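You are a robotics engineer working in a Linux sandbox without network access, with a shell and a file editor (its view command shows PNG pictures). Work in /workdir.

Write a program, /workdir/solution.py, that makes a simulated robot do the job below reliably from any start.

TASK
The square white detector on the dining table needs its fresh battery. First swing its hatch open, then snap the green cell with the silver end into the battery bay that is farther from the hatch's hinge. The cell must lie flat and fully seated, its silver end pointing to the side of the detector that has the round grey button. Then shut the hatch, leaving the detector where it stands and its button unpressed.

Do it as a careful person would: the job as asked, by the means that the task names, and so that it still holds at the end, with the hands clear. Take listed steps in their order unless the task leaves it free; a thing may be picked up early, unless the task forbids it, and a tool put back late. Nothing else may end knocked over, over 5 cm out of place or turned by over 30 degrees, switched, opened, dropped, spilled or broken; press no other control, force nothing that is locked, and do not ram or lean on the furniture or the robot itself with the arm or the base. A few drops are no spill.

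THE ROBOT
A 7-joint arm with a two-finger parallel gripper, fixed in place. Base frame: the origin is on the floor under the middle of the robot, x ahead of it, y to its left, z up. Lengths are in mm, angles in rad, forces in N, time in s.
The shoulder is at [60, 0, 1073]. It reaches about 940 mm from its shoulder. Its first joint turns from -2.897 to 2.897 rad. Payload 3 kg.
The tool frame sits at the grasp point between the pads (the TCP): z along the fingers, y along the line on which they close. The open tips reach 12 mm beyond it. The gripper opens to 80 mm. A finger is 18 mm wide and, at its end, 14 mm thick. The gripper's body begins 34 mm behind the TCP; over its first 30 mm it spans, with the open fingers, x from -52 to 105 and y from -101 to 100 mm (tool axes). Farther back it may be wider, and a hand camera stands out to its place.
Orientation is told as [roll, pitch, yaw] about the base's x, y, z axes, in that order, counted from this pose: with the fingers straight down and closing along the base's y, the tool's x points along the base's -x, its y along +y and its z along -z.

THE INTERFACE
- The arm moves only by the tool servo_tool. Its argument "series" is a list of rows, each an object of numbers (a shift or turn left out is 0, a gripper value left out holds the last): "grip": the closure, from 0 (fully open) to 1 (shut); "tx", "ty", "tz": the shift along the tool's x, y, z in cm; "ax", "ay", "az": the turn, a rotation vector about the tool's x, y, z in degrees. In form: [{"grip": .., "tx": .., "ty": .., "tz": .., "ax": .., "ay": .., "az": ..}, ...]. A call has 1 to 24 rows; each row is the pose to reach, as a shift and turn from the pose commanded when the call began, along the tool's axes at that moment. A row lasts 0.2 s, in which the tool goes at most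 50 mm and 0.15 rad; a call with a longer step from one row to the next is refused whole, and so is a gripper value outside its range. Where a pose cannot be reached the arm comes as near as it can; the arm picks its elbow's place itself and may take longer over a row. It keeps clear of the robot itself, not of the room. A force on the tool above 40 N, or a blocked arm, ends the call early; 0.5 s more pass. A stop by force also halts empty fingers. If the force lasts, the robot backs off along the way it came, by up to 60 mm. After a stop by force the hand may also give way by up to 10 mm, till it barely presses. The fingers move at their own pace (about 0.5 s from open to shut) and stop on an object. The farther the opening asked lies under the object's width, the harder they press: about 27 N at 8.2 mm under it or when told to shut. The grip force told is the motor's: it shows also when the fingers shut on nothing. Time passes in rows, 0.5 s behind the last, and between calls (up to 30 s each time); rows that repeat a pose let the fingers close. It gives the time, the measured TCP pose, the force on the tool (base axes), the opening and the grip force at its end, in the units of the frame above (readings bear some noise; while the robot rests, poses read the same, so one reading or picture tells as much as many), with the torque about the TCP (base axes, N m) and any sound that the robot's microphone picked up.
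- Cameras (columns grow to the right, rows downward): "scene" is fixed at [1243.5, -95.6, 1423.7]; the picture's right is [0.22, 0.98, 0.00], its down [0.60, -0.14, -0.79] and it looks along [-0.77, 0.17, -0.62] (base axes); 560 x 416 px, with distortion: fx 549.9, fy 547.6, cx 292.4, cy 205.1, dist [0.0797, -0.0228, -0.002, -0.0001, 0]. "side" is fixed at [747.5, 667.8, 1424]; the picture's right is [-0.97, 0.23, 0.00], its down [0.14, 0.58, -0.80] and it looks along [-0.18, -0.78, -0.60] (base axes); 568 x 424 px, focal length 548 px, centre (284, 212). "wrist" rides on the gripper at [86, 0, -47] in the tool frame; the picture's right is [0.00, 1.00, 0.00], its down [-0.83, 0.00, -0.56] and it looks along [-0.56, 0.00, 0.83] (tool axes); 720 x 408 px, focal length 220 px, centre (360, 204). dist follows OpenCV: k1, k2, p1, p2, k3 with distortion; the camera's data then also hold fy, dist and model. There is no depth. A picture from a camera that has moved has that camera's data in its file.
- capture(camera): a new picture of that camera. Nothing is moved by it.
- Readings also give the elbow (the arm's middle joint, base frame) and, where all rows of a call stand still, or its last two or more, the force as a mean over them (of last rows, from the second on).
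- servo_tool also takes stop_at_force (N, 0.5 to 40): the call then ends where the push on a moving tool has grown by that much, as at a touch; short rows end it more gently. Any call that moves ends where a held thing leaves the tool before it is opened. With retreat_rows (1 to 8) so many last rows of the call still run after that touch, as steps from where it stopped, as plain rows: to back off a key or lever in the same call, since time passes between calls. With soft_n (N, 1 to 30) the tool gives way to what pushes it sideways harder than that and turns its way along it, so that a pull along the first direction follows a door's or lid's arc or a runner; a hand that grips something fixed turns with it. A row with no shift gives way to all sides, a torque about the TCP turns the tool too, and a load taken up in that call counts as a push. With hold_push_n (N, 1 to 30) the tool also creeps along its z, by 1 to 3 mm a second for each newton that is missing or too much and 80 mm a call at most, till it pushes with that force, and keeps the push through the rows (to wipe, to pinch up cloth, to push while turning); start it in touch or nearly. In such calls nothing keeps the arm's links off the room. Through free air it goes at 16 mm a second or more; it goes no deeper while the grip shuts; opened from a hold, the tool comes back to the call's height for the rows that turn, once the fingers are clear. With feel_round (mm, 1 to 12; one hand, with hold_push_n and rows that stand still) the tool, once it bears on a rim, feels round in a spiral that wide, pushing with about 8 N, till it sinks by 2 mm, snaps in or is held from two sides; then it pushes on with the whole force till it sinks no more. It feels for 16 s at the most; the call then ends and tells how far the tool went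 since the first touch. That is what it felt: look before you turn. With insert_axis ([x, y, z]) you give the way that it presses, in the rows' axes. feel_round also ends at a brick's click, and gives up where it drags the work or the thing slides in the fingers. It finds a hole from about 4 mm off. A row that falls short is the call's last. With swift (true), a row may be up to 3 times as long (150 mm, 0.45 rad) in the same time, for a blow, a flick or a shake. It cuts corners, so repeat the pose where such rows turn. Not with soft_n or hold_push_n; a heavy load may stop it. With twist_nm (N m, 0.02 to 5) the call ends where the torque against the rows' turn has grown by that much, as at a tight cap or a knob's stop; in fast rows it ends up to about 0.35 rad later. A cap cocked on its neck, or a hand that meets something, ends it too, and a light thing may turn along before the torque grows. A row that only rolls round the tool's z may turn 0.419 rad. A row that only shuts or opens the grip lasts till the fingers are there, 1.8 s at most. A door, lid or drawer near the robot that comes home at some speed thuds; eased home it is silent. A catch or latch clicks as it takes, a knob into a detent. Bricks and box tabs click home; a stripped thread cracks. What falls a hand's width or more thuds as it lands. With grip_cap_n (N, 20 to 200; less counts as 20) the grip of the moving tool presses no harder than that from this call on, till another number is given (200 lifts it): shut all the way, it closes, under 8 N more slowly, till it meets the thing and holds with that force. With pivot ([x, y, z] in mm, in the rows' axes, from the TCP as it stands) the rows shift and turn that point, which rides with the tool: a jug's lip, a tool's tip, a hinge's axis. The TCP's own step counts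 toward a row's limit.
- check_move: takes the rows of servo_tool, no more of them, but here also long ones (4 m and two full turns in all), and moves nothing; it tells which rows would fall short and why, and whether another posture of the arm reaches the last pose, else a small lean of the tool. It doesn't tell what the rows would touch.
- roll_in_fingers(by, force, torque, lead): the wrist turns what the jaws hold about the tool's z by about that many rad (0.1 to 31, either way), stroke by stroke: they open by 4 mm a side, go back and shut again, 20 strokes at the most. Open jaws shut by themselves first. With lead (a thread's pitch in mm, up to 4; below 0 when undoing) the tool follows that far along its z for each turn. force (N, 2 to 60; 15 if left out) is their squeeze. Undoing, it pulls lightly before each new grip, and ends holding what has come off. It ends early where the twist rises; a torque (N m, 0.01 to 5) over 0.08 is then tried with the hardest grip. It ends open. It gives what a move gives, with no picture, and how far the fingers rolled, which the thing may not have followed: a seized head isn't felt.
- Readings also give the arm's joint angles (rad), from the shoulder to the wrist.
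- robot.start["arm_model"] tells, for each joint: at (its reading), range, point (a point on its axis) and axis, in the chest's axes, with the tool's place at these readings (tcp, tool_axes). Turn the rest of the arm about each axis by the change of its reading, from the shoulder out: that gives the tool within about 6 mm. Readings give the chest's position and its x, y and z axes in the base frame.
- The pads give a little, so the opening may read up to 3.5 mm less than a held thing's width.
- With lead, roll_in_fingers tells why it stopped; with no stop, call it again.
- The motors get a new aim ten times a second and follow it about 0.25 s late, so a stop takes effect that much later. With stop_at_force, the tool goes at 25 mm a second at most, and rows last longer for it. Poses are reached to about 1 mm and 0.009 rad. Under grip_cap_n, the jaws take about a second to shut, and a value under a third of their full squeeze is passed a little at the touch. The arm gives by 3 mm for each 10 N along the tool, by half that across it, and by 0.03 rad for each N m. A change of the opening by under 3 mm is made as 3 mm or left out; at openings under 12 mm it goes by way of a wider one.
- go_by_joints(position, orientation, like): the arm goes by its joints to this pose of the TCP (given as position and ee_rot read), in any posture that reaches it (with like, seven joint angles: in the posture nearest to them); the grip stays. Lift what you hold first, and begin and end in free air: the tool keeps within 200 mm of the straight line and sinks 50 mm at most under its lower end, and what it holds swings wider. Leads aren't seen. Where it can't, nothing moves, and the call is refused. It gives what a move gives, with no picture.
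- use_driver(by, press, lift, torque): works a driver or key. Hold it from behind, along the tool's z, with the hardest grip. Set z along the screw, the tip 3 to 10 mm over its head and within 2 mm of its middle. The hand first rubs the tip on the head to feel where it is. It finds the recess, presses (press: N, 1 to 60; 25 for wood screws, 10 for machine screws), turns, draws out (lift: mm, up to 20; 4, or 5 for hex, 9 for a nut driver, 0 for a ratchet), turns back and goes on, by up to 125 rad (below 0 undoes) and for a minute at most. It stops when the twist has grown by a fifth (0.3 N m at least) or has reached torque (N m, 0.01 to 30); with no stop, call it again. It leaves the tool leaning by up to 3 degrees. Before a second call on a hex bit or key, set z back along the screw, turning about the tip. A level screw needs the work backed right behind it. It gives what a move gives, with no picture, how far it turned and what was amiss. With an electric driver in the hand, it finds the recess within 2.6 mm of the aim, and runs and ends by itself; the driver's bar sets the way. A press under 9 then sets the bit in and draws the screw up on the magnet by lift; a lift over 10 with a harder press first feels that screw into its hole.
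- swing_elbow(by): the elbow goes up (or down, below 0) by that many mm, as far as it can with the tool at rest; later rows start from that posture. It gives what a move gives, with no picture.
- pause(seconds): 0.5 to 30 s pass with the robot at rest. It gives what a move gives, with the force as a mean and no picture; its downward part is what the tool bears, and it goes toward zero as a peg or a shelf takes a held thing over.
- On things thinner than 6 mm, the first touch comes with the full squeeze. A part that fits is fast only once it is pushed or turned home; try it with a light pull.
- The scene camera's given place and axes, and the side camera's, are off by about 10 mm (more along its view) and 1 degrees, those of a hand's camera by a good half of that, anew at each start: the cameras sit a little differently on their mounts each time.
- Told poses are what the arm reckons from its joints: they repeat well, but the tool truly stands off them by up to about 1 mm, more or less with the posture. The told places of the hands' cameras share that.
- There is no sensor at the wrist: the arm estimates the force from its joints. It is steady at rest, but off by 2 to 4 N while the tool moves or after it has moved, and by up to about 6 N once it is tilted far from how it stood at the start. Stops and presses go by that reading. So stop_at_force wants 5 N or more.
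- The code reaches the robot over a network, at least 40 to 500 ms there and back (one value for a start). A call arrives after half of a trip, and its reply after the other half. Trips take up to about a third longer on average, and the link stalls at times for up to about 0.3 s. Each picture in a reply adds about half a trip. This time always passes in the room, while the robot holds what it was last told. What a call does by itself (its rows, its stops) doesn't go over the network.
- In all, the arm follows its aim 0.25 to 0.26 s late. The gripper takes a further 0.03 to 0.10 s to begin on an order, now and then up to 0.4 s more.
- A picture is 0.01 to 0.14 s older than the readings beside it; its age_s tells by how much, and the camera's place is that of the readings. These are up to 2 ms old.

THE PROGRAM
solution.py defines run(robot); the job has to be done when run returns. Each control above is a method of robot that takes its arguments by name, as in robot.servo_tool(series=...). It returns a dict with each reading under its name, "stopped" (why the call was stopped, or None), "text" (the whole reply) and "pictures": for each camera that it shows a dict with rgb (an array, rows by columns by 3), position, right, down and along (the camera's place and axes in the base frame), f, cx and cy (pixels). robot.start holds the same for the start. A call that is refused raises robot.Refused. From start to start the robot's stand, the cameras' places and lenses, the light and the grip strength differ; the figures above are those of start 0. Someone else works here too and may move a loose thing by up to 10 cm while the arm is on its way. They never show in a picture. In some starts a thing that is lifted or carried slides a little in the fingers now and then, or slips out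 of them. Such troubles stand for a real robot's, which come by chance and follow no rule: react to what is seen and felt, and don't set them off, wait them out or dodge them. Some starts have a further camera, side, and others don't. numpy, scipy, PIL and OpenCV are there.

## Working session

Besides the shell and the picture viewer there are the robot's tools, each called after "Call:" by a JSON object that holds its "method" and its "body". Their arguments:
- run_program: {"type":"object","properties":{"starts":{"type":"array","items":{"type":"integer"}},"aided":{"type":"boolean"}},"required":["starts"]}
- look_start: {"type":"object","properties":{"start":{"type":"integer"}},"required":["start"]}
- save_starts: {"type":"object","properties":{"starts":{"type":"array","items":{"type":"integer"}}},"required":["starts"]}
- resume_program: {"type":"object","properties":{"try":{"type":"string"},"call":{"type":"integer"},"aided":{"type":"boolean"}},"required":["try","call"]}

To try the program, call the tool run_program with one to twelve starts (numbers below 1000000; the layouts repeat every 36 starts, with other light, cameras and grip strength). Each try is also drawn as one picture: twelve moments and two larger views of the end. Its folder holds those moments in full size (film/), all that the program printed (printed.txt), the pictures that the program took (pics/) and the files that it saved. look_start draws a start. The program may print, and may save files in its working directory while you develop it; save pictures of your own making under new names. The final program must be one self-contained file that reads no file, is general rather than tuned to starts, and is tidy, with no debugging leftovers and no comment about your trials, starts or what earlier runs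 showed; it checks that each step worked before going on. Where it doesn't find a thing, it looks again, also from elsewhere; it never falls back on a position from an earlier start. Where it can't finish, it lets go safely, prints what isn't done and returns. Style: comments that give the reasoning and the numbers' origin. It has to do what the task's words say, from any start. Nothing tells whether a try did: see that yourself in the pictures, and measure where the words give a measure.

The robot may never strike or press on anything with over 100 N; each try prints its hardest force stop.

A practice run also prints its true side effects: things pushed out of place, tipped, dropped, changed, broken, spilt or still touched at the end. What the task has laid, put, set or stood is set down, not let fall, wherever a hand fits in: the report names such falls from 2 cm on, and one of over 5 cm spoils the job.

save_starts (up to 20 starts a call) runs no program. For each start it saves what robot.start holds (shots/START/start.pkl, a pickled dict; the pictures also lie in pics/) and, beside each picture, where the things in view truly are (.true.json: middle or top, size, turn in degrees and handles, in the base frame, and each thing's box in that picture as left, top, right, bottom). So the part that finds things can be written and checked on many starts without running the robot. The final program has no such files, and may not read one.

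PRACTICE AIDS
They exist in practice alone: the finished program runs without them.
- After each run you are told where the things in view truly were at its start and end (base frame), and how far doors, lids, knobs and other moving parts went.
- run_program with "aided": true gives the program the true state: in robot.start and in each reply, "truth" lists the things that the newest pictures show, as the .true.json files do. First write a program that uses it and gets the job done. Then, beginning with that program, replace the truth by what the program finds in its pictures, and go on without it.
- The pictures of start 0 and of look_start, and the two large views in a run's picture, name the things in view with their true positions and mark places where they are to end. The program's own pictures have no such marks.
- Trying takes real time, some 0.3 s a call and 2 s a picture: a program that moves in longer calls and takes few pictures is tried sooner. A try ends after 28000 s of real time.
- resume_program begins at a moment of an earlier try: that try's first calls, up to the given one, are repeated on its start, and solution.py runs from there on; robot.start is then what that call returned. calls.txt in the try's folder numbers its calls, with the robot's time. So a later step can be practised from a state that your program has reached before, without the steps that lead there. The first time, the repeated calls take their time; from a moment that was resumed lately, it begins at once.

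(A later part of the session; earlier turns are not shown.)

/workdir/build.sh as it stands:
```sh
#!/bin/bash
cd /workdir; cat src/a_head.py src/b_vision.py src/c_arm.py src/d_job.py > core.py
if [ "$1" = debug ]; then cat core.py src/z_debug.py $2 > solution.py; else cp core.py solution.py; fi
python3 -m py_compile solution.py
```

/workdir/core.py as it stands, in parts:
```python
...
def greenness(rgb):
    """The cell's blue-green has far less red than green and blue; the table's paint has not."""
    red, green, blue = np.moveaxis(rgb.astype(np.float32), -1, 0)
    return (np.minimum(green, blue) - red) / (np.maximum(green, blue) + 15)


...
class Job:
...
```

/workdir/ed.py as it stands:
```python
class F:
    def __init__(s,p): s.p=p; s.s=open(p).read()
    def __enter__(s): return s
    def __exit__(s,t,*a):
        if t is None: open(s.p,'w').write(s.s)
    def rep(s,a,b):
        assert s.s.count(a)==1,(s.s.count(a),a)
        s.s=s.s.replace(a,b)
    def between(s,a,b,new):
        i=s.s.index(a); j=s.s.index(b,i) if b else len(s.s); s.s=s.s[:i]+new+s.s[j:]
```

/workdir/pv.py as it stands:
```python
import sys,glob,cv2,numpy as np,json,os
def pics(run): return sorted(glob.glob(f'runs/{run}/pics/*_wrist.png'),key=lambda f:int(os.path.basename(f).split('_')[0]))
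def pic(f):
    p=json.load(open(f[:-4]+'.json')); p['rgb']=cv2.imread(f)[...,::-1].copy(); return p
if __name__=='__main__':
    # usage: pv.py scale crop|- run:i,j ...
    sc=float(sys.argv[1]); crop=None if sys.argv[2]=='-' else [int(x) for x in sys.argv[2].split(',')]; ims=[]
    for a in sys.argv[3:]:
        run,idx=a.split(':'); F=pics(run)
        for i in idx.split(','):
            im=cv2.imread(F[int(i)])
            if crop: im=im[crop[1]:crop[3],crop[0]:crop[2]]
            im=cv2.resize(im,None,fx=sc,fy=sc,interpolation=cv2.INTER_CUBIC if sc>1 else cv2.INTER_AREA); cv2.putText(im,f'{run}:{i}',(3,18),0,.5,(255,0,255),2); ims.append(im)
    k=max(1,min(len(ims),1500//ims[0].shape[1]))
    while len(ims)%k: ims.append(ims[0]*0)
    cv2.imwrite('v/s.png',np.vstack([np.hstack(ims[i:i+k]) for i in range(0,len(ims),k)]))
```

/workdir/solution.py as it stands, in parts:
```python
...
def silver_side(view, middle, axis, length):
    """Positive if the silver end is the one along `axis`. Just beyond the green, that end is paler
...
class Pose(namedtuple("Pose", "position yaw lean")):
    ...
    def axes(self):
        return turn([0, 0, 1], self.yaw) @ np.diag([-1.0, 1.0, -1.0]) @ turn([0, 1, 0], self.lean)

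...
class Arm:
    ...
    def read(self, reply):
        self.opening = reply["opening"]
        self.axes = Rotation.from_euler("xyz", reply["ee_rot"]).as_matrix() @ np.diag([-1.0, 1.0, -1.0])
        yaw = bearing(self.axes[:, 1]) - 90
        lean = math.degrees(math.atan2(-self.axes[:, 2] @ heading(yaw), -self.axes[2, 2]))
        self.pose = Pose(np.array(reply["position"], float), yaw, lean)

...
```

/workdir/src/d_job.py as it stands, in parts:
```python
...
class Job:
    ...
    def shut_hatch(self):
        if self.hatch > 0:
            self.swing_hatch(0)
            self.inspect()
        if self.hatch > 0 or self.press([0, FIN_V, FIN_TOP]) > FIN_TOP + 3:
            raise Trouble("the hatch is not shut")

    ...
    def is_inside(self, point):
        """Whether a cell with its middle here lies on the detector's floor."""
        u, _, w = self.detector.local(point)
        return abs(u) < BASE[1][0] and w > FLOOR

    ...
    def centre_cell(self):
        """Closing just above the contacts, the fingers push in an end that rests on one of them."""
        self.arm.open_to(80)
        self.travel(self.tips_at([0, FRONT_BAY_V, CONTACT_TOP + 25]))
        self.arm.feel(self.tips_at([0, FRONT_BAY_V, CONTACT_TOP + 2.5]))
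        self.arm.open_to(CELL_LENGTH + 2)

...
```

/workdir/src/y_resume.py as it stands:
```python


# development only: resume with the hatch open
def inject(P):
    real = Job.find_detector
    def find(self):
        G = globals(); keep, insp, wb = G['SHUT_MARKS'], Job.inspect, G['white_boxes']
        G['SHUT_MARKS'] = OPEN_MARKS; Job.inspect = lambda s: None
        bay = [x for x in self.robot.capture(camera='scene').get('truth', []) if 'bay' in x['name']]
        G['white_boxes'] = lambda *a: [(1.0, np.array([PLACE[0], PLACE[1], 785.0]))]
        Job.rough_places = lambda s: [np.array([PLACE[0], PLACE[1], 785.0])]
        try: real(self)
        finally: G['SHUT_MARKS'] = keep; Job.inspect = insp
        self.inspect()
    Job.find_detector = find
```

Call:
{"method": "resume_program", "body": {"try": "013_start1", "call": 75, "aided": true}}

```text
start 1: the program ran to its end; ended at 199 s after 80 calls; force stops 0; side effects: none; picture: runs/015_start1/film.png
truly, at the start (base frame, mm): detector hatch middle [570.0, 222.0, 814.0], turned to -0.0 degrees (shut 0.0, open 110.0); rechargeable cell middle [730.0, 150.0, 777.0], turned 90.0 degrees; detector front bay top [570.0, 198.0, 795.0], turned 0.0 degrees; detector test button middle [590.0, 162.0, 827.0], slid to -0.0 (shut 0.0, open 4.0); carbon monoxide detector middle [570.0, 207.0, 795.0], turned 0.0 degrees
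truly, at the end (base frame, mm): detector hatch middle [572.0, 220.0, 814.0], turned to -0.0 degrees (shut 0.0, open 110.0); rechargeable cell middle [573.0, 197.0, 802.0], turned -1.0 degrees; detector front bay top [572.0, 196.0, 795.0], turned 0.0 degrees; detector test button middle [591.0, 160.0, 827.0], slid to -0.0 (shut 0.0, open 4.0); carbon monoxide detector middle [572.0, 206.0, 795.0], turned 0.0 degrees
truly, parts that move: detector hatch turns from 0 (shut) to 110 (open) degrees: -0 at the start, -0 to 110 on the way, -0 at the end; detector test button slides from 0 (shut) to 4 (open) mm: -0 at the start, -0 to -0 on the way, -0 at the end
Trouble: the cell lay askew on the bay.
Done: the cell is seated in the front bay and the hatch is shut.
```

```bash
cd /workdir && ./build.sh debug src/y_resume.py; echo "PLACE=(670,207)" >> solution.py
```

```text
(no output)
```

Call:
{"method": "resume_program", "body": {"try": "013_start12", "call": 86, "aided": true}}

```text
start 12: the program ran to its end; ended at 306 s after 135 calls; force stops 0; side effects: none; picture: runs/016_start12/film.png
truly, at the start (base frame, mm): detector hatch middle [670.0, 223.0, 814.0], turned to -0.0 degrees (shut 0.0, open 110.0); rechargeable cell middle [830.0, 150.0, 777.0], turned 90.0 degrees; detector front bay top [670.0, 198.0, 795.0], turned 0.0 degrees
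truly, at the end (base frame, mm): detector hatch middle [673.0, 217.0, 814.0], turned to -0.0 degrees (shut 0.0, open 110.0); rechargeable cell middle [673.0, 191.0, 802.0], turned -2.0 degrees; detector front bay top [672.0, 193.0, 795.0], turned -2.0 degrees; detector test button middle [691.0, 156.0, 827.0], slid to -0.0 (shut 0.0, open 4.0); carbon monoxide detector middle [672.0, 203.0, 795.0], turned -2.0 degrees
truly, parts that move: detector hatch turns from 0 (shut) to 110 (open) degrees: -0 at the start, -0 to 110 on the way, -0 at the end; detector test button slides from 0 (shut) to 4 (open) mm: -0 at the start, -0 to -0 on the way, -0 at the end
Done: the cell is seated in the front bay and the hatch is shut.
```

```bash
cd /workdir && cat > src/y_blind.py <<'EOF'


# development only: no help from the fixed cameras; and refuse all grasps once while the hatch is open
def inject(P):
    real = Job.rough_places
    def rough(self):
        self.robot.start["pictures"] = {}
        return real(self)
    Job.rough_places = rough
    usable, by, pick = Job.is_usable, Job.is_by_detector, Job.pick
    st = {'n': 0}
    def p(self, cell):
        st['n'] += 1
        if st['n'] == 1:
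            Job.is_usable = lambda s, g: s.hatch < 10 and usable(s, g)
            Job.is_by_detector = lambda s, pt, d: d == 70 or by(s, pt, d)
        try: return pick(self, cell)
        finally: Job.is_usable, Job.is_by_detector = usable, by
    Job.pick = p
EOF
./build.sh debug src/y_blind.py
```

```text
(no output)
```

Call:
{"method": "run_program", "body": {"starts": [0,2,3,5], "aided": true}}

```text
start 0: the program ran to its end; ended at 300 s after 190 calls; force stops 0; side effects: none; picture: runs/017_start0/film.png
truly, at the start (base frame, mm): detector hatch middle [670.0, 222.0, 814.0], turned to -0.0 degrees (shut 0.0, open 110.0); rechargeable cell middle [830.0, 150.0, 777.0], turned 90.0 degrees; detector front bay top [670.0, 198.0, 795.0], turned 0.0 degrees
truly, at the end (base frame, mm): detector hatch middle [672.0, 221.0, 814.0], turned to -0.0 degrees (shut 0.0, open 110.0); rechargeable cell middle [672.0, 198.0, 802.0], turned -1.0 degrees; detector front bay top [672.0, 197.0, 795.0], turned -1.0 degrees; detector test button middle [691.0, 161.0, 827.0], slid to -0.0 (shut 0.0, open 4.0); carbon monoxide detector middle [672.0, 206.0, 795.0], turned -1.0 degrees
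truly, parts that move: detector hatch turns from 0 (shut) to 110 (open) degrees: -0 at the start, -0 to 110 on the way, -0 at the end; detector test button slides from 0 (shut) to 4 (open) mm: -0 at the start, -0 to -0 on the way, -0 at the end
Done: the cell is seated in the front bay and the hatch is shut.

start 2: the program ran to its end; ended at 311 s after 195 calls; force stops 0; side effects: none; picture: runs/017_start2/film.png
truly, at the start (base frame, mm): detector hatch middle [620.0, 172.0, 814.0], turned to -0.0 degrees (shut 0.0, open 110.0); rechargeable cell middle [780.0, 100.0, 777.0], turned 90.0 degrees; detector front bay top [620.0, 148.0, 795.0], turned 0.0 degrees; detector test button middle [640.0, 112.0, 827.0], slid to -0.0 (shut 0.0, open 4.0); carbon monoxide detector middle [620.0, 157.0, 795.0], turned 0.0 degrees
truly, at the end (base frame, mm): detector hatch middle [620.0, 165.0, 814.0], turned to -0.0 degrees (shut 0.0, open 110.0); rechargeable cell middle [619.0, 139.0, 802.0], turned -1.0 degrees; detector front bay top [620.0, 141.0, 795.0], turned -1.0 degrees; detector test button middle [639.0, 105.0, 827.0], slid to -0.0 (shut 0.0, open 4.0); carbon monoxide detector middle [620.0, 150.0, 795.0], turned -1.0 degrees
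truly, parts that move: detector hatch turns from 0 (shut) to 110 (open) degrees: -0 at the start, -0 to 110 on the way, -0 at the end; detector test button slides from 0 (shut) to 4 (open) mm: -0 at the start, -0 to -0 on the way, -0 at the end
Done: the cell is seated in the front bay and the hatch is shut.

start 3: the program ran to its end; ended at 347 s after 189 calls; force stops 0; side effects: none; picture: runs/017_start3/film.png
truly, at the start (base frame, mm): detector hatch middle [620.0, 223.0, 814.0], turned to -0.0 degrees (shut 0.0, open 110.0); rechargeable cell middle [780.0, 150.0, 777.0], turned 90.0 degrees; detector front bay top [620.0, 198.0, 795.0], turned 0.0 degrees; detector test button middle [640.0, 162.0, 827.0], slid to -0.0 (shut 0.0, open 4.0); carbon monoxide detector middle [620.0, 208.0, 795.0], turned 0.0 degrees
truly, at the end (base frame, mm): detector hatch middle [623.0, 216.0, 814.0], turned to -0.0 degrees (shut 0.0, open 110.0); rechargeable cell middle [623.0, 191.0, 802.0], turned -3.0 degrees; detector front bay top [622.0, 192.0, 795.0], turned -1.0 degrees; detector test button middle [641.0, 156.0, 827.0], slid to -0.0 (shut 0.0, open 4.0); carbon monoxide detector middle [622.0, 202.0, 795.0], turned -1.0 degrees
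truly, parts that move: detector hatch turns from 0 (shut) to 110 (open) degrees: -0 at the start, -0 to 110 on the way, -0 at the end; detector test button slides from 0 (shut) to 4 (open) mm: -0 at the start, -0 to -0 on the way, -0 at the end
Done: the cell is seated in the front bay and the hatch is shut.

start 5: the program ran to its end; ended at 300 s after 208 calls; force stops 0; side effects: none; picture: runs/017_start5/film.png
truly, at the start (base frame, mm): detector hatch middle [570.0, 222.0, 814.0], turned to -0.0 degrees (shut 0.0, open 110.0); rechargeable cell middle [730.0, 150.0, 777.0], turned 90.0 degrees; detector front bay top [570.0, 198.0, 795.0], turned 0.0 degrees; detector test button middle [590.0, 162.0, 827.0], slid to -0.0 (shut 0.0, open 4.0); carbon monoxide detector middle [570.0, 207.0, 795.0], turned 0.0 degrees
truly, at the end (base frame, mm): detector hatch middle [574.0, 221.0, 814.0], turned to -0.0 degrees (shut 0.0, open 110.0); rechargeable cell middle [575.0, 197.0, 802.0], turned 0.0 degrees; detector front bay top [574.0, 197.0, 795.0], turned -1.0 degrees; detector test button middle [593.0, 160.0, 827.0], slid to -0.0 (shut 0.0, open 4.0); carbon monoxide detector middle [574.0, 206.0, 795.0], turned -1.0 degrees
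truly, parts that move: detector hatch turns from 0 (shut) to 110 (open) degrees: -0 at the start, -0 to 110 on the way, -0 at the end; detector test button slides from 0 (shut) to 4 (open) mm: -0 at the start, -0 to -0 on the way, -0 at the end
Done: the cell is seated in the front bay and the hatch is shut.
```

```bash
cd /workdir && ./build.sh && python3 - <<'EOF'
import ast,re,collections
s=open('solution.py').read(); t=ast.parse(s)
defs=set()
for n in ast.walk(t):
    if isinstance(n,(ast.FunctionDef,ast.ClassDef)): defs.add(n.name)
for n in t.body:
    if isinstance(n,ast.Assign):
        for x in ast.walk(n.targets[0]):
            if isinstance(x,ast.Name): defs.add(x.id)
    if isinstance(n,(ast.Import,ast.ImportFrom)):
        for a in n.names: defs.add(a.asname or a.name)
print('unused',[d for d in defs if len(re.findall(r'\b'+d+r'\b',s))<2])
print([(i+1,len(l)) for i,l in enumerate(s.splitlines()) if len(l)>120], len(s.splitlines()))
print(re.findall(r'.*(?:trial|earlier run|start \d|truth|open\(|debug).*',s))
EOF
sed -n '/def cell_near/,/def grasps/p;/def pick/,/def way_to/p' solution.py
```

```text
unused ['run']
[(712, 121)] 959
[]
    def cell_near(self, view, point, reach):
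        """The cell nearest to the point, or None. Silver does not show on the white case, but a
        cell that lies there has slipped on its way in, with that end towards the button."""
        for middle, axis, length in green_patches(view, point, reach):
            side = axis @ self.detector.axes[:, 0] if self.is_inside(middle) else silver_side(view, middle, axis, length)
            axis = axis * math.copysign(1, side)
            return Cell(middle + axis * GREEN_OFFSET, bearing(axis))
        return None

    def find_cell(self):
        """Looks from over and round the detector until two pictures agree on where the cell is."""
        middle = self.detector.world([0, 0, FLOOR / 2])
        facing = bearing(middle[:2] - SHOULDER)
        earlier = []
        for far, yaw in ((-50, self.front_yaw), (100, self.front_yaw), (170, facing + 170), (50, facing + 170),
                         (-170, facing), (-50, facing)):
            pose = looking_at(middle + far * heading(facing), 300, yaw, 10)
            if not self.arm.reaches([pose]):
                continue
            self.travel(pose)
            view = self.view()
            rays = [(view.position, green - view.position) for green, _, _ in green_patches(view, middle, 450)]
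            for point, gap in itertools.starmap(crossing, itertools.product(rays, earlier)):
                if gap < 4 and -8 < point[2] - self.table < FIN_TOP:
                    # The rays give the height to a few mm, what the cell lies on gives it exactly.
                    cell = self.cell_near(view, point if self.is_leaning(point) else self.level(point), 45)
                    if cell:
                        return cell
            earlier += rays
        raise Trouble("the cell is not to be seen")

    def grasps(self, cell):
    def pick(self, cell):
        """Takes the cell, looking again on the way down, as it may be moved or roll meanwhile."""
        for _ in range(7):
            grasp = next(filter(self.is_usable, self.grasps(cell)), None)
            if grasp is None:
                if self.is_inside(cell.centre):
                    self.centre_cell()
                    raise Trouble("the cell lay askew on the bay")
                if not self.hatch or self.is_leaning(cell.centre) or not self.is_by_detector(cell.centre, 70):
                    raise Trouble("there is no way to take the cell where it lies")
                self.shut_hatch()       # it is in the hand's way
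                continue
            self.arm.open_to(grasp.opening)
            over = grasp.pose.shifted(up(50))
            if np.linalg.norm(self.arm.pose.position - over.position) > 12 or angle_between(self.arm.pose, over) > 10:
                self.travel(over)
            self.arm.move(over, exact=True)
            seen = self.cell_near(self.view(), cell.centre, 130)
            before, cell = cell, seen or self.find_cell()
            shift, spin = (1.5, 2) if grasp.width == CELL_LENGTH else (3, 10)     # across, the pads set it right
            if np.linalg.norm(cell.centre - before.centre) < shift and abs(wrap(cell.angle - before.angle)) < spin:
                break
        else:
            raise Trouble("the cell does not lie still")
        if not seen:
            self.travel(over)
        self.arm.move(grasp.pose.shifted(up(16)), exact=True)
        if self.arm.feel(grasp.pose):
            raise Trouble("the fingers met something on the way to the cell")
        self.arm.move(grasp.pose, exact=True)
        self.arm.open_to(0)
        if not self.arm.holds(grasp.width):
            raise Trouble("the fingers missed the cell")
        self.trail = [grasp.pose]
        return grasp

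    def way_to(self, goal, grasp):
```

```bash
cd /workdir && cat > e3.py <<'EOF'
from ed import F
with F('src/d_job.py') as f:
    f.rep('''            side = axis @ self.detector.axes[:, 0] if self.is_inside(middle) else silver_side(view, middle, axis, length)
            axis = axis * math.copysign(1, side)
''','''            to_button = axis @ self.detector.axes[:, 0]
            axis *= math.copysign(1, to_button if self.is_inside(middle) else silver_side(view, middle, axis, length))
''')
    f.rep('''        """Closing just above the contacts, the fingers push in an end that rests on one of them."""''',
          '''        """Closing just above the contacts, the fingers square a cell that is perched on the bay."""''')
    f.rep('''                self.shut_hatch()       # it is in the hand's way
''','''                self.shut_hatch()       # open, it is in the hand's way
''')
EOF
python3 e3.py && ./build.sh && tail -22 solution.py && cp solution.py final_v1.py
```

```text
                if count and self.detector:
                    self.inspect()
                return step()
            except (Trouble, self.robot.Refused) as trouble:
                print(f"Trouble: {trouble}.")
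                if self.detector:
                    self.let_go()
        raise Trouble("too many tries")


def run(robot):
    job = Job(robot)
    steps = [("finding the detector", job.find_detector, 2), ("opening the hatch", job.open_hatch, 4),
             ("seating the cell", job.seat_cell, 8), ("shutting the hatch", job.shut_hatch, 4)]
    for done, (_, step, tries) in enumerate(steps):
        try:
            job.attempt(step, tries)
        except (Trouble, robot.Refused):
            print("Not done: " + ", ".join(name for name, _, _ in steps[done:]) + ".")
            return
    job.rise(job.table + 220)
    print("Done: the cell is seated in the front bay and the hatch is shut.")
```

Call:
{"method": "run_program", "body": {"starts": [100,101,102,103,215,326,437,548,659,770,881,992], "aided": false}}

```text
start 100: the program ran to its end; ended at 201 s after 115 calls; force stops 0; side effects: none; picture: runs/018_start100/film.png
truly, at the start (base frame, mm): detector hatch middle [620.0, 222.0, 814.0], turned to -0.0 degrees (shut 0.0, open 110.0); rechargeable cell middle [780.0, 150.0, 777.0], turned 90.0 degrees; detector front bay top [620.0, 198.0, 795.0], turned 0.0 degrees; detector test button middle [640.0, 162.0, 827.0], slid to -0.0 (shut 0.0, open 4.0)
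truly, at the end (base frame, mm): detector hatch middle [623.0, 221.0, 814.0], turned to -0.0 degrees (shut 0.0, open 110.0); rechargeable cell middle [623.0, 196.0, 802.0], turned 1.0 degrees; detector front bay top [623.0, 197.0, 795.0], turned 1.0 degrees; detector test button middle [644.0, 161.0, 827.0], slid to -0.0 (shut 0.0, open 4.0); carbon monoxide detector middle [623.0, 206.0, 795.0], turned 1.0 degrees
truly, parts that move: detector hatch turns from 0 (shut) to 110 (open) degrees: -0 at the start, -0 to 110 on the way, -0 at the end; detector test button slides from 0 (shut) to 4 (open) mm: -0 at the start, -0 to -0 on the way, -0 at the end
Done: the cell is seated in the front bay and the hatch is shut.

start 101: the program ran to its end; ended at 193 s after 119 calls; force stops 0; side effects: none; picture: runs/018_start101/film.png
truly, at the start (base frame, mm): detector hatch middle [620.0, 172.0, 814.0], turned to -0.0 degrees (shut 0.0, open 110.0); rechargeable cell middle [780.0, 100.0, 777.0], turned 90.0 degrees; detector front bay top [620.0, 148.0, 795.0], turned 0.0 degrees; detector test button middle [640.0, 112.0, 827.0], slid to -0.0 (shut 0.0, open 4.0); carbon monoxide detector middle [620.0, 157.0, 795.0], turned 0.0 degrees
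truly, at the end (base frame, mm): detector hatch middle [622.0, 170.0, 814.0], turned to -0.0 degrees (shut 0.0, open 110.0); rechargeable cell middle [623.0, 145.0, 802.0], turned -2.0 degrees; detector front bay top [622.0, 146.0, 795.0], turned -1.0 degrees; detector test button middle [642.0, 110.0, 827.0], slid to -0.0 (shut 0.0, open 4.0); carbon monoxide detector middle [622.0, 155.0, 795.0], turned -1.0 degrees
truly, parts that move: detector hatch turns from 0 (shut) to 110 (open) degrees: -0 at the start, -0 to 110 on the way, -0 at the end; detector test button slides from 0 (shut) to 4 (open) mm: -0 at the start, -0 to -0 on the way, -0 at the end
Done: the cell is seated in the front bay and the hatch is shut.

start 102: the program ran to its end; ended at 228 s after 155 calls; force stops 0; side effects: none; picture: runs/018_start102/film.png
truly, at the start (base frame, mm): detector hatch middle [620.0, 222.0, 814.0], turned to -0.0 degrees (shut 0.0, open 110.0); rechargeable cell middle [780.0, 150.0, 777.0], turned 90.0 degrees; detector front bay top [620.0, 198.0, 795.0], turned 0.0 degrees; gas cylinder middle [560.0, 730.0, 907.0], turned 0.0 degrees; soda maker middle [560.0, 785.0, 920.0], turned -180.0 degrees; soda maker seal middle [560.0, 833.0, 1021.0], slid to 0.0 (shut 0.0, open 22.0)
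truly, at the end (base frame, mm): detector hatch middle [623.0, 220.0, 814.0], turned to -0.0 degrees (shut 0.0, open 110.0); rechargeable cell middle [623.0, 194.0, 802.0], turned -2.0 degrees; detector front bay top [622.0, 196.0, 795.0], turned -1.0 degrees; detector test button middle [642.0, 159.0, 827.0], slid to -0.0 (shut 0.0, open 4.0); carbon monoxide detector middle [623.0, 205.0, 795.0], turned -1.0 degrees
truly, parts that move: detector hatch turns from 0 (shut) to 110 (open) degrees: -0 at the start, -0 to 110 on the way, -0 at the end; soda maker seal slides from 0 (shut) to 22 (open) mm: 0 at the start, 0 to 0 on the way, 0 at the end; detector test button slides from 0 (shut) to 4 (open) mm: -0 at the start, -0 to -0 on the way, -0 at the end
Trouble: a move was stopped: stopped in row 3: the held thing left the tool; the commanded pose is now the measured one.
Done: the cell is seated in the front bay and the hatch is shut.

start 103: the program ran to its end; ended at 173 s after 131 calls; force stops 0; side effects: none; picture: runs/018_start103/film.png
truly, at the start (base frame, mm): detector hatch middle [620.0, 173.0, 814.0], turned to -0.0 degrees (shut 0.0, open 110.0); rechargeable cell middle [780.0, 100.0, 777.0], turned 90.0 degrees; detector front bay top [620.0, 148.0, 795.0], turned 0.0 degrees; detector test button middle [640.0, 112.0, 827.0], slid to -0.0 (shut 0.0, open 4.0); carbon monoxide detector middle [620.0, 158.0, 795.0], turned 0.0 degrees
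truly, at the end (base frame, mm): detector hatch middle [622.0, 169.0, 814.0], turned to -0.0 degrees (shut 0.0, open 110.0); rechargeable cell middle [622.0, 144.0, 802.0], turned -4.0 degrees; detector front bay top [621.0, 144.0, 795.0], turned -2.0 degrees; detector test button middle [640.0, 108.0, 827.0], slid to -0.0 (shut 0.0, open 4.0); carbon monoxide detector middle [622.0, 154.0, 795.0], turned -2.0 degrees
truly, parts that move: detector hatch turns from 0 (shut) to 110 (open) degrees: -0 at the start, -0 to 110 on the way, -0 at the end; detector test button slides from 0 (shut) to 4 (open) mm: -0 at the start, -0 to -0 on the way, -0 at the end
Done: the cell is seated in the front bay and the hatch is shut.

start 215: the program ran to its end; ended at 208 s after 122 calls; force stops 0; side effects: none; picture: runs/018_start215/film.png
truly, at the start (base frame, mm): detector hatch middle [620.0, 222.0, 814.0], turned to -0.0 degrees (shut 0.0, open 110.0); rechargeable cell middle [780.0, 150.0, 777.0], turned 90.0 degrees; detector front bay top [620.0, 198.0, 795.0], turned 0.0 degrees; detector test button middle [640.0, 162.0, 827.0], slid to -0.0 (shut 0.0, open 4.0); carbon monoxide detector middle [620.0, 207.0, 795.0], turned 0.0 degrees
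truly, at the end (base frame, mm): detector hatch middle [621.0, 224.0, 814.0], turned to -0.0 degrees (shut 0.0, open 110.0); rechargeable cell middle [621.0, 199.0, 802.0], turned 1.0 degrees; detector front bay top [621.0, 200.0, 795.0], turned -2.0 degrees; detector test button middle [640.0, 163.0, 827.0], slid to -0.0 (shut 0.0, open 4.0); carbon monoxide detector middle [621.0, 209.0, 795.0], turned -2.0 degrees
truly, parts that move: detector hatch turns from 0 (shut) to 110 (open) degrees: -0 at the start, -0 to 110 on the way, -0 at the end; detector test button slides from 0 (shut) to 4 (open) mm: -0 at the start, -0 to -0 on the way, -0 at the end; gas button slides from 0 (shut) to 4 (open) mm: -0 at the start, -0 to -0 on the way, -0 at the end
Done: the cell is seated in the front bay and the hatch is shut.

start 326: the program ran to its end; ended at 176 s after 118 calls; force stops 0; side effects: none; picture: runs/018_start326/film.png
truly, at the start (base frame, mm): detector hatch middle [620.0, 172.0, 814.0], turned to -0.0 degrees (shut 0.0, open 110.0); rechargeable cell middle [780.0, 100.0, 777.0], turned 90.0 degrees; detector front bay top [620.0, 148.0, 795.0], turned 0.0 degrees; detector test button middle [640.0, 112.0, 827.0], slid to -0.0 (shut 0.0, open 4.0); carbon monoxide detector middle [620.0, 157.0, 795.0], turned 0.0 degrees
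truly, at the end (base frame, mm): detector hatch middle [621.0, 169.0, 814.0], turned to -0.0 degrees (shut 0.0, open 110.0); rechargeable cell middle [622.0, 145.0, 802.0], turned 0.0 degrees; detector front bay top [621.0, 145.0, 795.0], turned 0.0 degrees; detector test button middle [641.0, 109.0, 827.0], slid to -0.0 (shut 0.0, open 4.0); carbon monoxide detector middle [621.0, 155.0, 795.0], turned 0.0 degrees
truly, parts that move: detector hatch turns from 0 (shut) to 110 (open) degrees: -0 at the start, -0 to 110 on the way, -0 at the end; detector test button slides from 0 (shut) to 4 (open) mm: -0 at the start, -0 to -0 on the way, -0 at the end
Done: the cell is seated in the front bay and the hatch is shut.

start 437: the program ran to its end; ended at 291 s after 194 calls; force stops 0; side effects: none; picture: runs/018_start437/film.png
truly, at the start (base frame, mm): detector hatch middle [570.0, 222.0, 814.0], turned to -0.0 degrees (shut 0.0, open 110.0); rechargeable cell middle [730.0, 150.0, 777.0], turned 90.0 degrees; detector front bay top [570.0, 198.0, 795.0], turned 0.0 degrees; detector test button middle [590.0, 162.0, 827.0], slid to -0.0 (shut 0.0, open 4.0); carbon monoxide detector middle [570.0, 207.0, 795.0], turned 0.0 degrees
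truly, at the end (base frame, mm): detector hatch middle [572.0, 221.0, 814.0], turned to -0.0 degrees (shut 0.0, open 110.0); rechargeable cell middle [572.0, 196.0, 802.0], turned -2.0 degrees; detector front bay top [572.0, 197.0, 795.0], turned -1.0 degrees; detector test button middle [591.0, 160.0, 827.0], slid to -0.0 (shut 0.0, open 4.0); carbon monoxide detector middle [572.0, 206.0, 795.0], turned -1.0 degrees
truly, parts that move: detector hatch turns from 0 (shut) to 110 (open) degrees: -0 at the start, -0 to 110 on the way, -0 at the end; detector test button slides from 0 (shut) to 4 (open) mm: -0 at the start, -0 to -0 on the way, -0 at the end
Trouble: a move was stopped: stopped in row 5: the held thing left the tool; the commanded pose is now the measured one.
Done: the cell is seated in the front bay and the hatch is shut.

start 548: the program ran to its end; ended at 161 s after 117 calls; force stops 0; side effects: none; picture: runs/018_start548/film.png
truly, at the start (base frame, mm): detector hatch middle [670.0, 222.0, 814.0], turned to -0.0 degrees (shut 0.0, open 110.0); rechargeable cell middle [830.0, 150.0, 777.0], turned 90.0 degrees; detector front bay top [670.0, 198.0, 795.0], turned 0.0 degrees; detector test button middle [690.0, 162.0, 827.0], slid to -0.0 (shut 0.0, open 4.0); carbon monoxide detector middle [670.0, 207.0, 795.0], turned 0.0 degrees
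truly, at the end (base frame, mm): detector hatch middle [672.0, 221.0, 814.0], turned to -0.0 degrees (shut 0.0, open 110.0); rechargeable cell middle [671.0, 196.0, 802.0], turned -3.0 degrees; detector front bay top [671.0, 196.0, 795.0], turned -1.0 degrees; detector test button middle [690.0, 160.0, 827.0], slid to -0.0 (shut 0.0, open 4.0); carbon monoxide detector middle [671.0, 206.0, 795.0], turned -1.0 degrees
truly, parts that move: detector hatch turns from 0 (shut) to 110 (open) degrees: -0 at the start, -0 to 110 on the way, -0 at the end; detector test button slides from 0 (shut) to 4 (open) mm: -0 at the start, -0 to -0 on the way, -0 at the end
Done: the cell is seated in the front bay and the hatch is shut.

start 659: the program ran to its end; ended at 164 s after 127 calls; force stops 0; side effects: none; picture: runs/018_start659/film.png
truly, at the start (base frame, mm): detector hatch middle [620.0, 223.0, 814.0], turned to -0.0 degrees (shut 0.0, open 110.0); rechargeable cell middle [780.0, 150.0, 777.0], turned 90.0 degrees; detector front bay top [620.0, 198.0, 795.0], turned 0.0 degrees; detector test button middle [640.0, 162.0, 827.0], slid to -0.0 (shut 0.0, open 4.0); carbon monoxide detector middle [620.0, 208.0, 795.0], turned 0.0 degrees
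truly, at the end (base frame, mm): detector hatch middle [621.0, 222.0, 814.0], turned to -0.0 degrees (shut 0.0, open 110.0); rechargeable cell middle [622.0, 196.0, 802.0], turned -1.0 degrees; detector front bay top [621.0, 198.0, 795.0], turned -1.0 degrees; detector test button middle [640.0, 162.0, 827.0], slid to -0.0 (shut 0.0, open 4.0); carbon monoxide detector middle [621.0, 207.0, 795.0], turned -1.0 degrees
truly, parts that move: detector hatch turns from 0 (shut) to 110 (open) degrees: -0 at the start, -0 to 110 on the way, -0 at the end; detector test button slides from 0 (shut) to 4 (open) mm: -0 at the start, -0 to -0 on the way, -0 at the end
Done: the cell is seated in the front bay and the hatch is shut.

start 770: the program ran to its end; ended at 171 s after 130 calls; force stops 0; side effects: none; picture: runs/018_start770/film.png
truly, at the start (base frame, mm): detector hatch middle [620.0, 172.0, 814.0], turned to -0.0 degrees (shut 0.0, open 110.0); rechargeable cell middle [780.0, 100.0, 777.0], turned 90.0 degrees; detector front bay top [620.0, 148.0, 795.0], turned 0.0 degrees; detector test button middle [640.0, 112.0, 827.0], slid to -0.0 (shut 0.0, open 4.0)
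truly, at the end (base frame, mm): detector hatch middle [621.0, 170.0, 814.0], turned to -0.0 degrees (shut 0.0, open 110.0); rechargeable cell middle [622.0, 144.0, 802.0], turned 0.0 degrees; detector front bay top [621.0, 146.0, 795.0], turned 0.0 degrees; detector test button middle [641.0, 110.0, 827.0], slid to -0.0 (shut 0.0, open 4.0); carbon monoxide detector middle [621.0, 155.0, 795.0], turned 0.0 degrees
truly, parts that move: detector hatch turns from 0 (shut) to 110 (open) degrees: -0 at the start, -0 to 110 on the way, -0 at the end; detector test button slides from 0 (shut) to 4 (open) mm: -0 at the start, -0 to -0 on the way, -0 at the end; gas button slides from 0 (shut) to 4 (open) mm: -0 at the start, -0 to -0 on the way, -0 at the end
Done: the cell is seated in the front bay and the hatch is shut.

start 881: the program ran to its end; ended at 171 s after 130 calls; force stops 0; side effects: none; picture: runs/018_start881/film.png
truly, at the start (base frame, mm): detector hatch middle [570.0, 223.0, 814.0], turned to -0.0 degrees (shut 0.0, open 110.0); rechargeable cell middle [730.0, 150.0, 777.0], turned 90.0 degrees; detector front bay top [570.0, 198.0, 795.0], turned 0.0 degrees; carbon monoxide detector middle [570.0, 208.0, 795.0], turned 0.0 degrees; detector test button middle [590.0, 162.0, 827.0], slid to -0.0 (shut 0.0, open 4.0)
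truly, at the end (base frame, mm): detector hatch middle [572.0, 220.0, 814.0], turned to -0.0 degrees (shut 0.0, open 110.0); rechargeable cell middle [571.0, 195.0, 802.0], turned -2.0 degrees; detector front bay top [571.0, 196.0, 795.0], turned -1.0 degrees; detector test button middle [591.0, 160.0, 827.0], slid to -0.0 (shut 0.0, open 4.0); carbon monoxide detector middle [571.0, 205.0, 795.0], turned -1.0 degrees
truly, parts that move: detector hatch turns from 0 (shut) to 110 (open) degrees: -0 at the start, -0 to 110 on the way, -0 at the end; detector test button slides from 0 (shut) to 4 (open) mm: -0 at the start, -0 to -0 on the way, -0 at the end; gas button slides from 0 (shut) to 4 (open) mm: -0 at the start, -0 to -0 on the way, -0 at the end
Done: the cell is seated in the front bay and the hatch is shut.

start 992: the program ran to its end; ended at 181 s after 128 calls; force stops 0; side effects: none; picture: runs/018_start992/film.png
truly, at the start (base frame, mm): detector hatch middle [670.0, 222.0, 814.0], turned to -0.0 degrees (shut 0.0, open 110.0); rechargeable cell middle [830.0, 150.0, 777.0], turned 90.0 degrees; detector front bay top [670.0, 198.0, 795.0], turned 0.0 degrees; detector test button middle [690.0, 162.0, 827.0], slid to -0.0 (shut 0.0, open 4.0); carbon monoxide detector middle [670.0, 207.0, 795.0], turned 0.0 degrees
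truly, at the end (base frame, mm): detector hatch middle [671.0, 220.0, 814.0], turned to -0.0 degrees (shut 0.0, open 110.0); rechargeable cell middle [671.0, 194.0, 802.0], turned 1.0 degrees; detector front bay top [671.0, 196.0, 795.0], turned 0.0 degrees; detector test button middle [691.0, 160.0, 827.0], slid to -0.0 (shut 0.0, open 4.0); carbon monoxide detector middle [671.0, 205.0, 795.0], turned 0.0 degrees
truly, parts that move: detector hatch turns from 0 (shut) to 110 (open) degrees: -0 at the start, -0 to 110 on the way, -0 at the end; detector test button slides from 0 (shut) to 4 (open) mm: -0 at the start, -0 to -0 on the way, -0 at the end
Done: the cell is seated in the front bay and the hatch is shut.
```

```bash
cd /workdir && python3 - <<'EOF'
import glob,os,cv2,numpy as np
from pv import pics,pic
from core import *
ims=[]
for s in (100,101,102,103,215,326,437,548,659,770,881,992):
    run=f'018_start{s}'; best=None
    for f in pics(run):
        p=pic(f); pos=np.array(p['position'])
        g=(greenness(p['rgb'])>0.2)[60:300,220:500].sum()
        if abs(pos[2]-962)<9 and abs(p['along'][2]+0.83)<0.02 and g>300: best=f
    im=cv2.imread(best)[20:260,200:520].copy(); cv2.putText(im,f'{s} {os.path.basename(best)[:3]}',(3,18),0,.6,(255,0,255),2); ims.append(im)
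cv2.imwrite('v/s.png',np.vstack([np.hstack(ims[i:i+4]) for i in (0,4,8)]))
EOF
```

```text
(no output)
```

View /workdir/v/s.png

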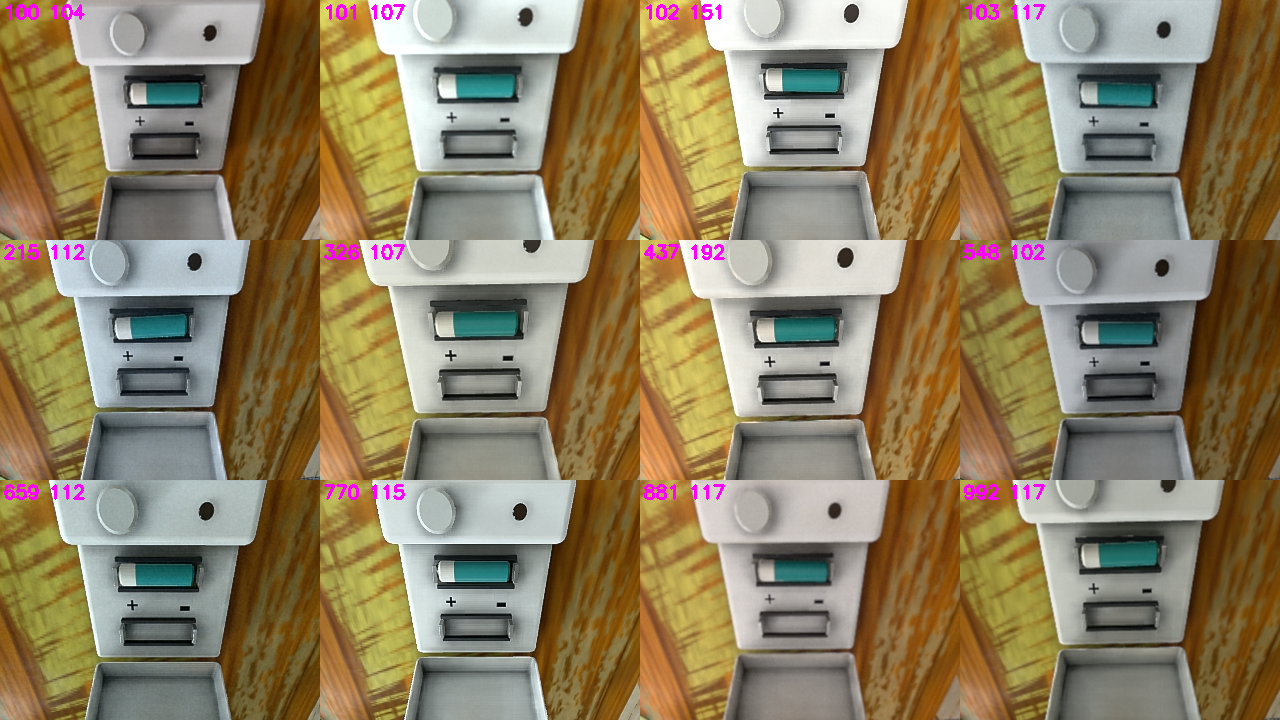

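View /workdir/runs/018_start437/film.png

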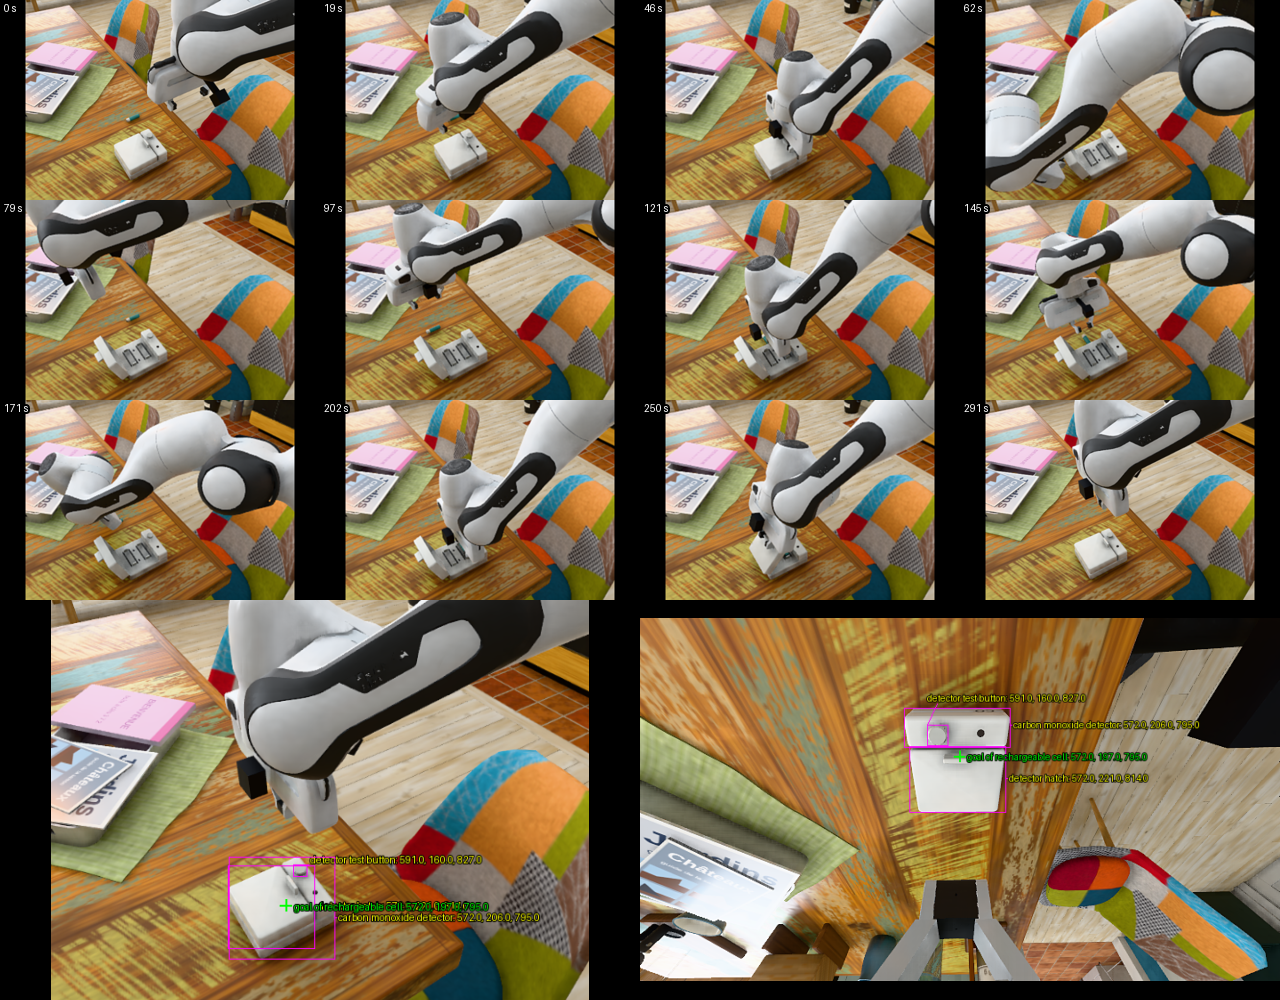

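```bash
cd /workdir && cat runs/01[17]_start*/log.txt | grep -o "\['[^]]*\]" | sort | uniq -c | sort -rn | head; grep -h -B3 "^press" runs/017_start0/log.txt | cut -c1-200; cmp solution.py final_v1.py
```

```text
has_moved False | cell ([830.0, 150.0, 777.0], 90.0, 0) hatch -0.0 bay ([670.0, 196.0, 795.0], -1.0)
       78 125.7 24 [670.9, 185.3, 847.8] [0.004, 0.003, 1.543] F [-0.5, -0.2, 2.8] op 0.0  stopped in row 21: the force on the tool changed by as much as was asked; the commanded po
       79 127.6 6 [669.9, 185.9, 862.3] [-0.005, 0.006, 1.543] F [0.4, 0.9, -1.2] op 0.0  
press 64.88 | cell ([830.0, 150.0, 777.0], 90.0, 0) hatch -0.0 bay ([670.0, 196.0, 795.0], -1.0)
--
has_moved False | cell ([671.0, 197.0, 802.0], -2.0, 0) hatch 110.0 bay ([670.0, 196.0, 795.0], -2.0)
       148 236.6 24 [671.4, 198.3, 820.6] [0.0, 0.002, 1.539] F [-1.0, -0.7, 4.5] op 0.0  stopped in row 21: the force on the tool changed by as much as was asked; the commanded po
       149 238.5 6 [670.8, 198.8, 834.9] [-0.002, 0.002, 1.539] F [-0.2, -0.2, 0.0] op 0.0  
press 37.68 | cell ([671.0, 197.0, 802.0], -2.0, 0) hatch 110.0 bay ([670.0, 196.0, 795.0], -2.0)
--
has_moved False | cell ([671.0, 197.0, 802.0], -1.0, 0) hatch -0.0 bay ([671.0, 197.0, 795.0], -1.0)
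       179 295.6 23 [671.3, 185.8, 847.7] [-0.005, -0.002, 1.546] F [-1.7, -0.1, 3.4] op 0.0  stopped in row 20: the force on the tool changed by as much as was asked; the commanded po
       180 297.5 6 [670.6, 184.9, 862.3] [0.003, -0.004, 1.546] F [-0.1, 0.6, -1.8] op 0.0  
press 64.78 | cell ([671.0, 197.0, 802.0], -1.0, 0) hatch -0.0 bay ([671.0, 197.0, 795.0], -1.0)
```

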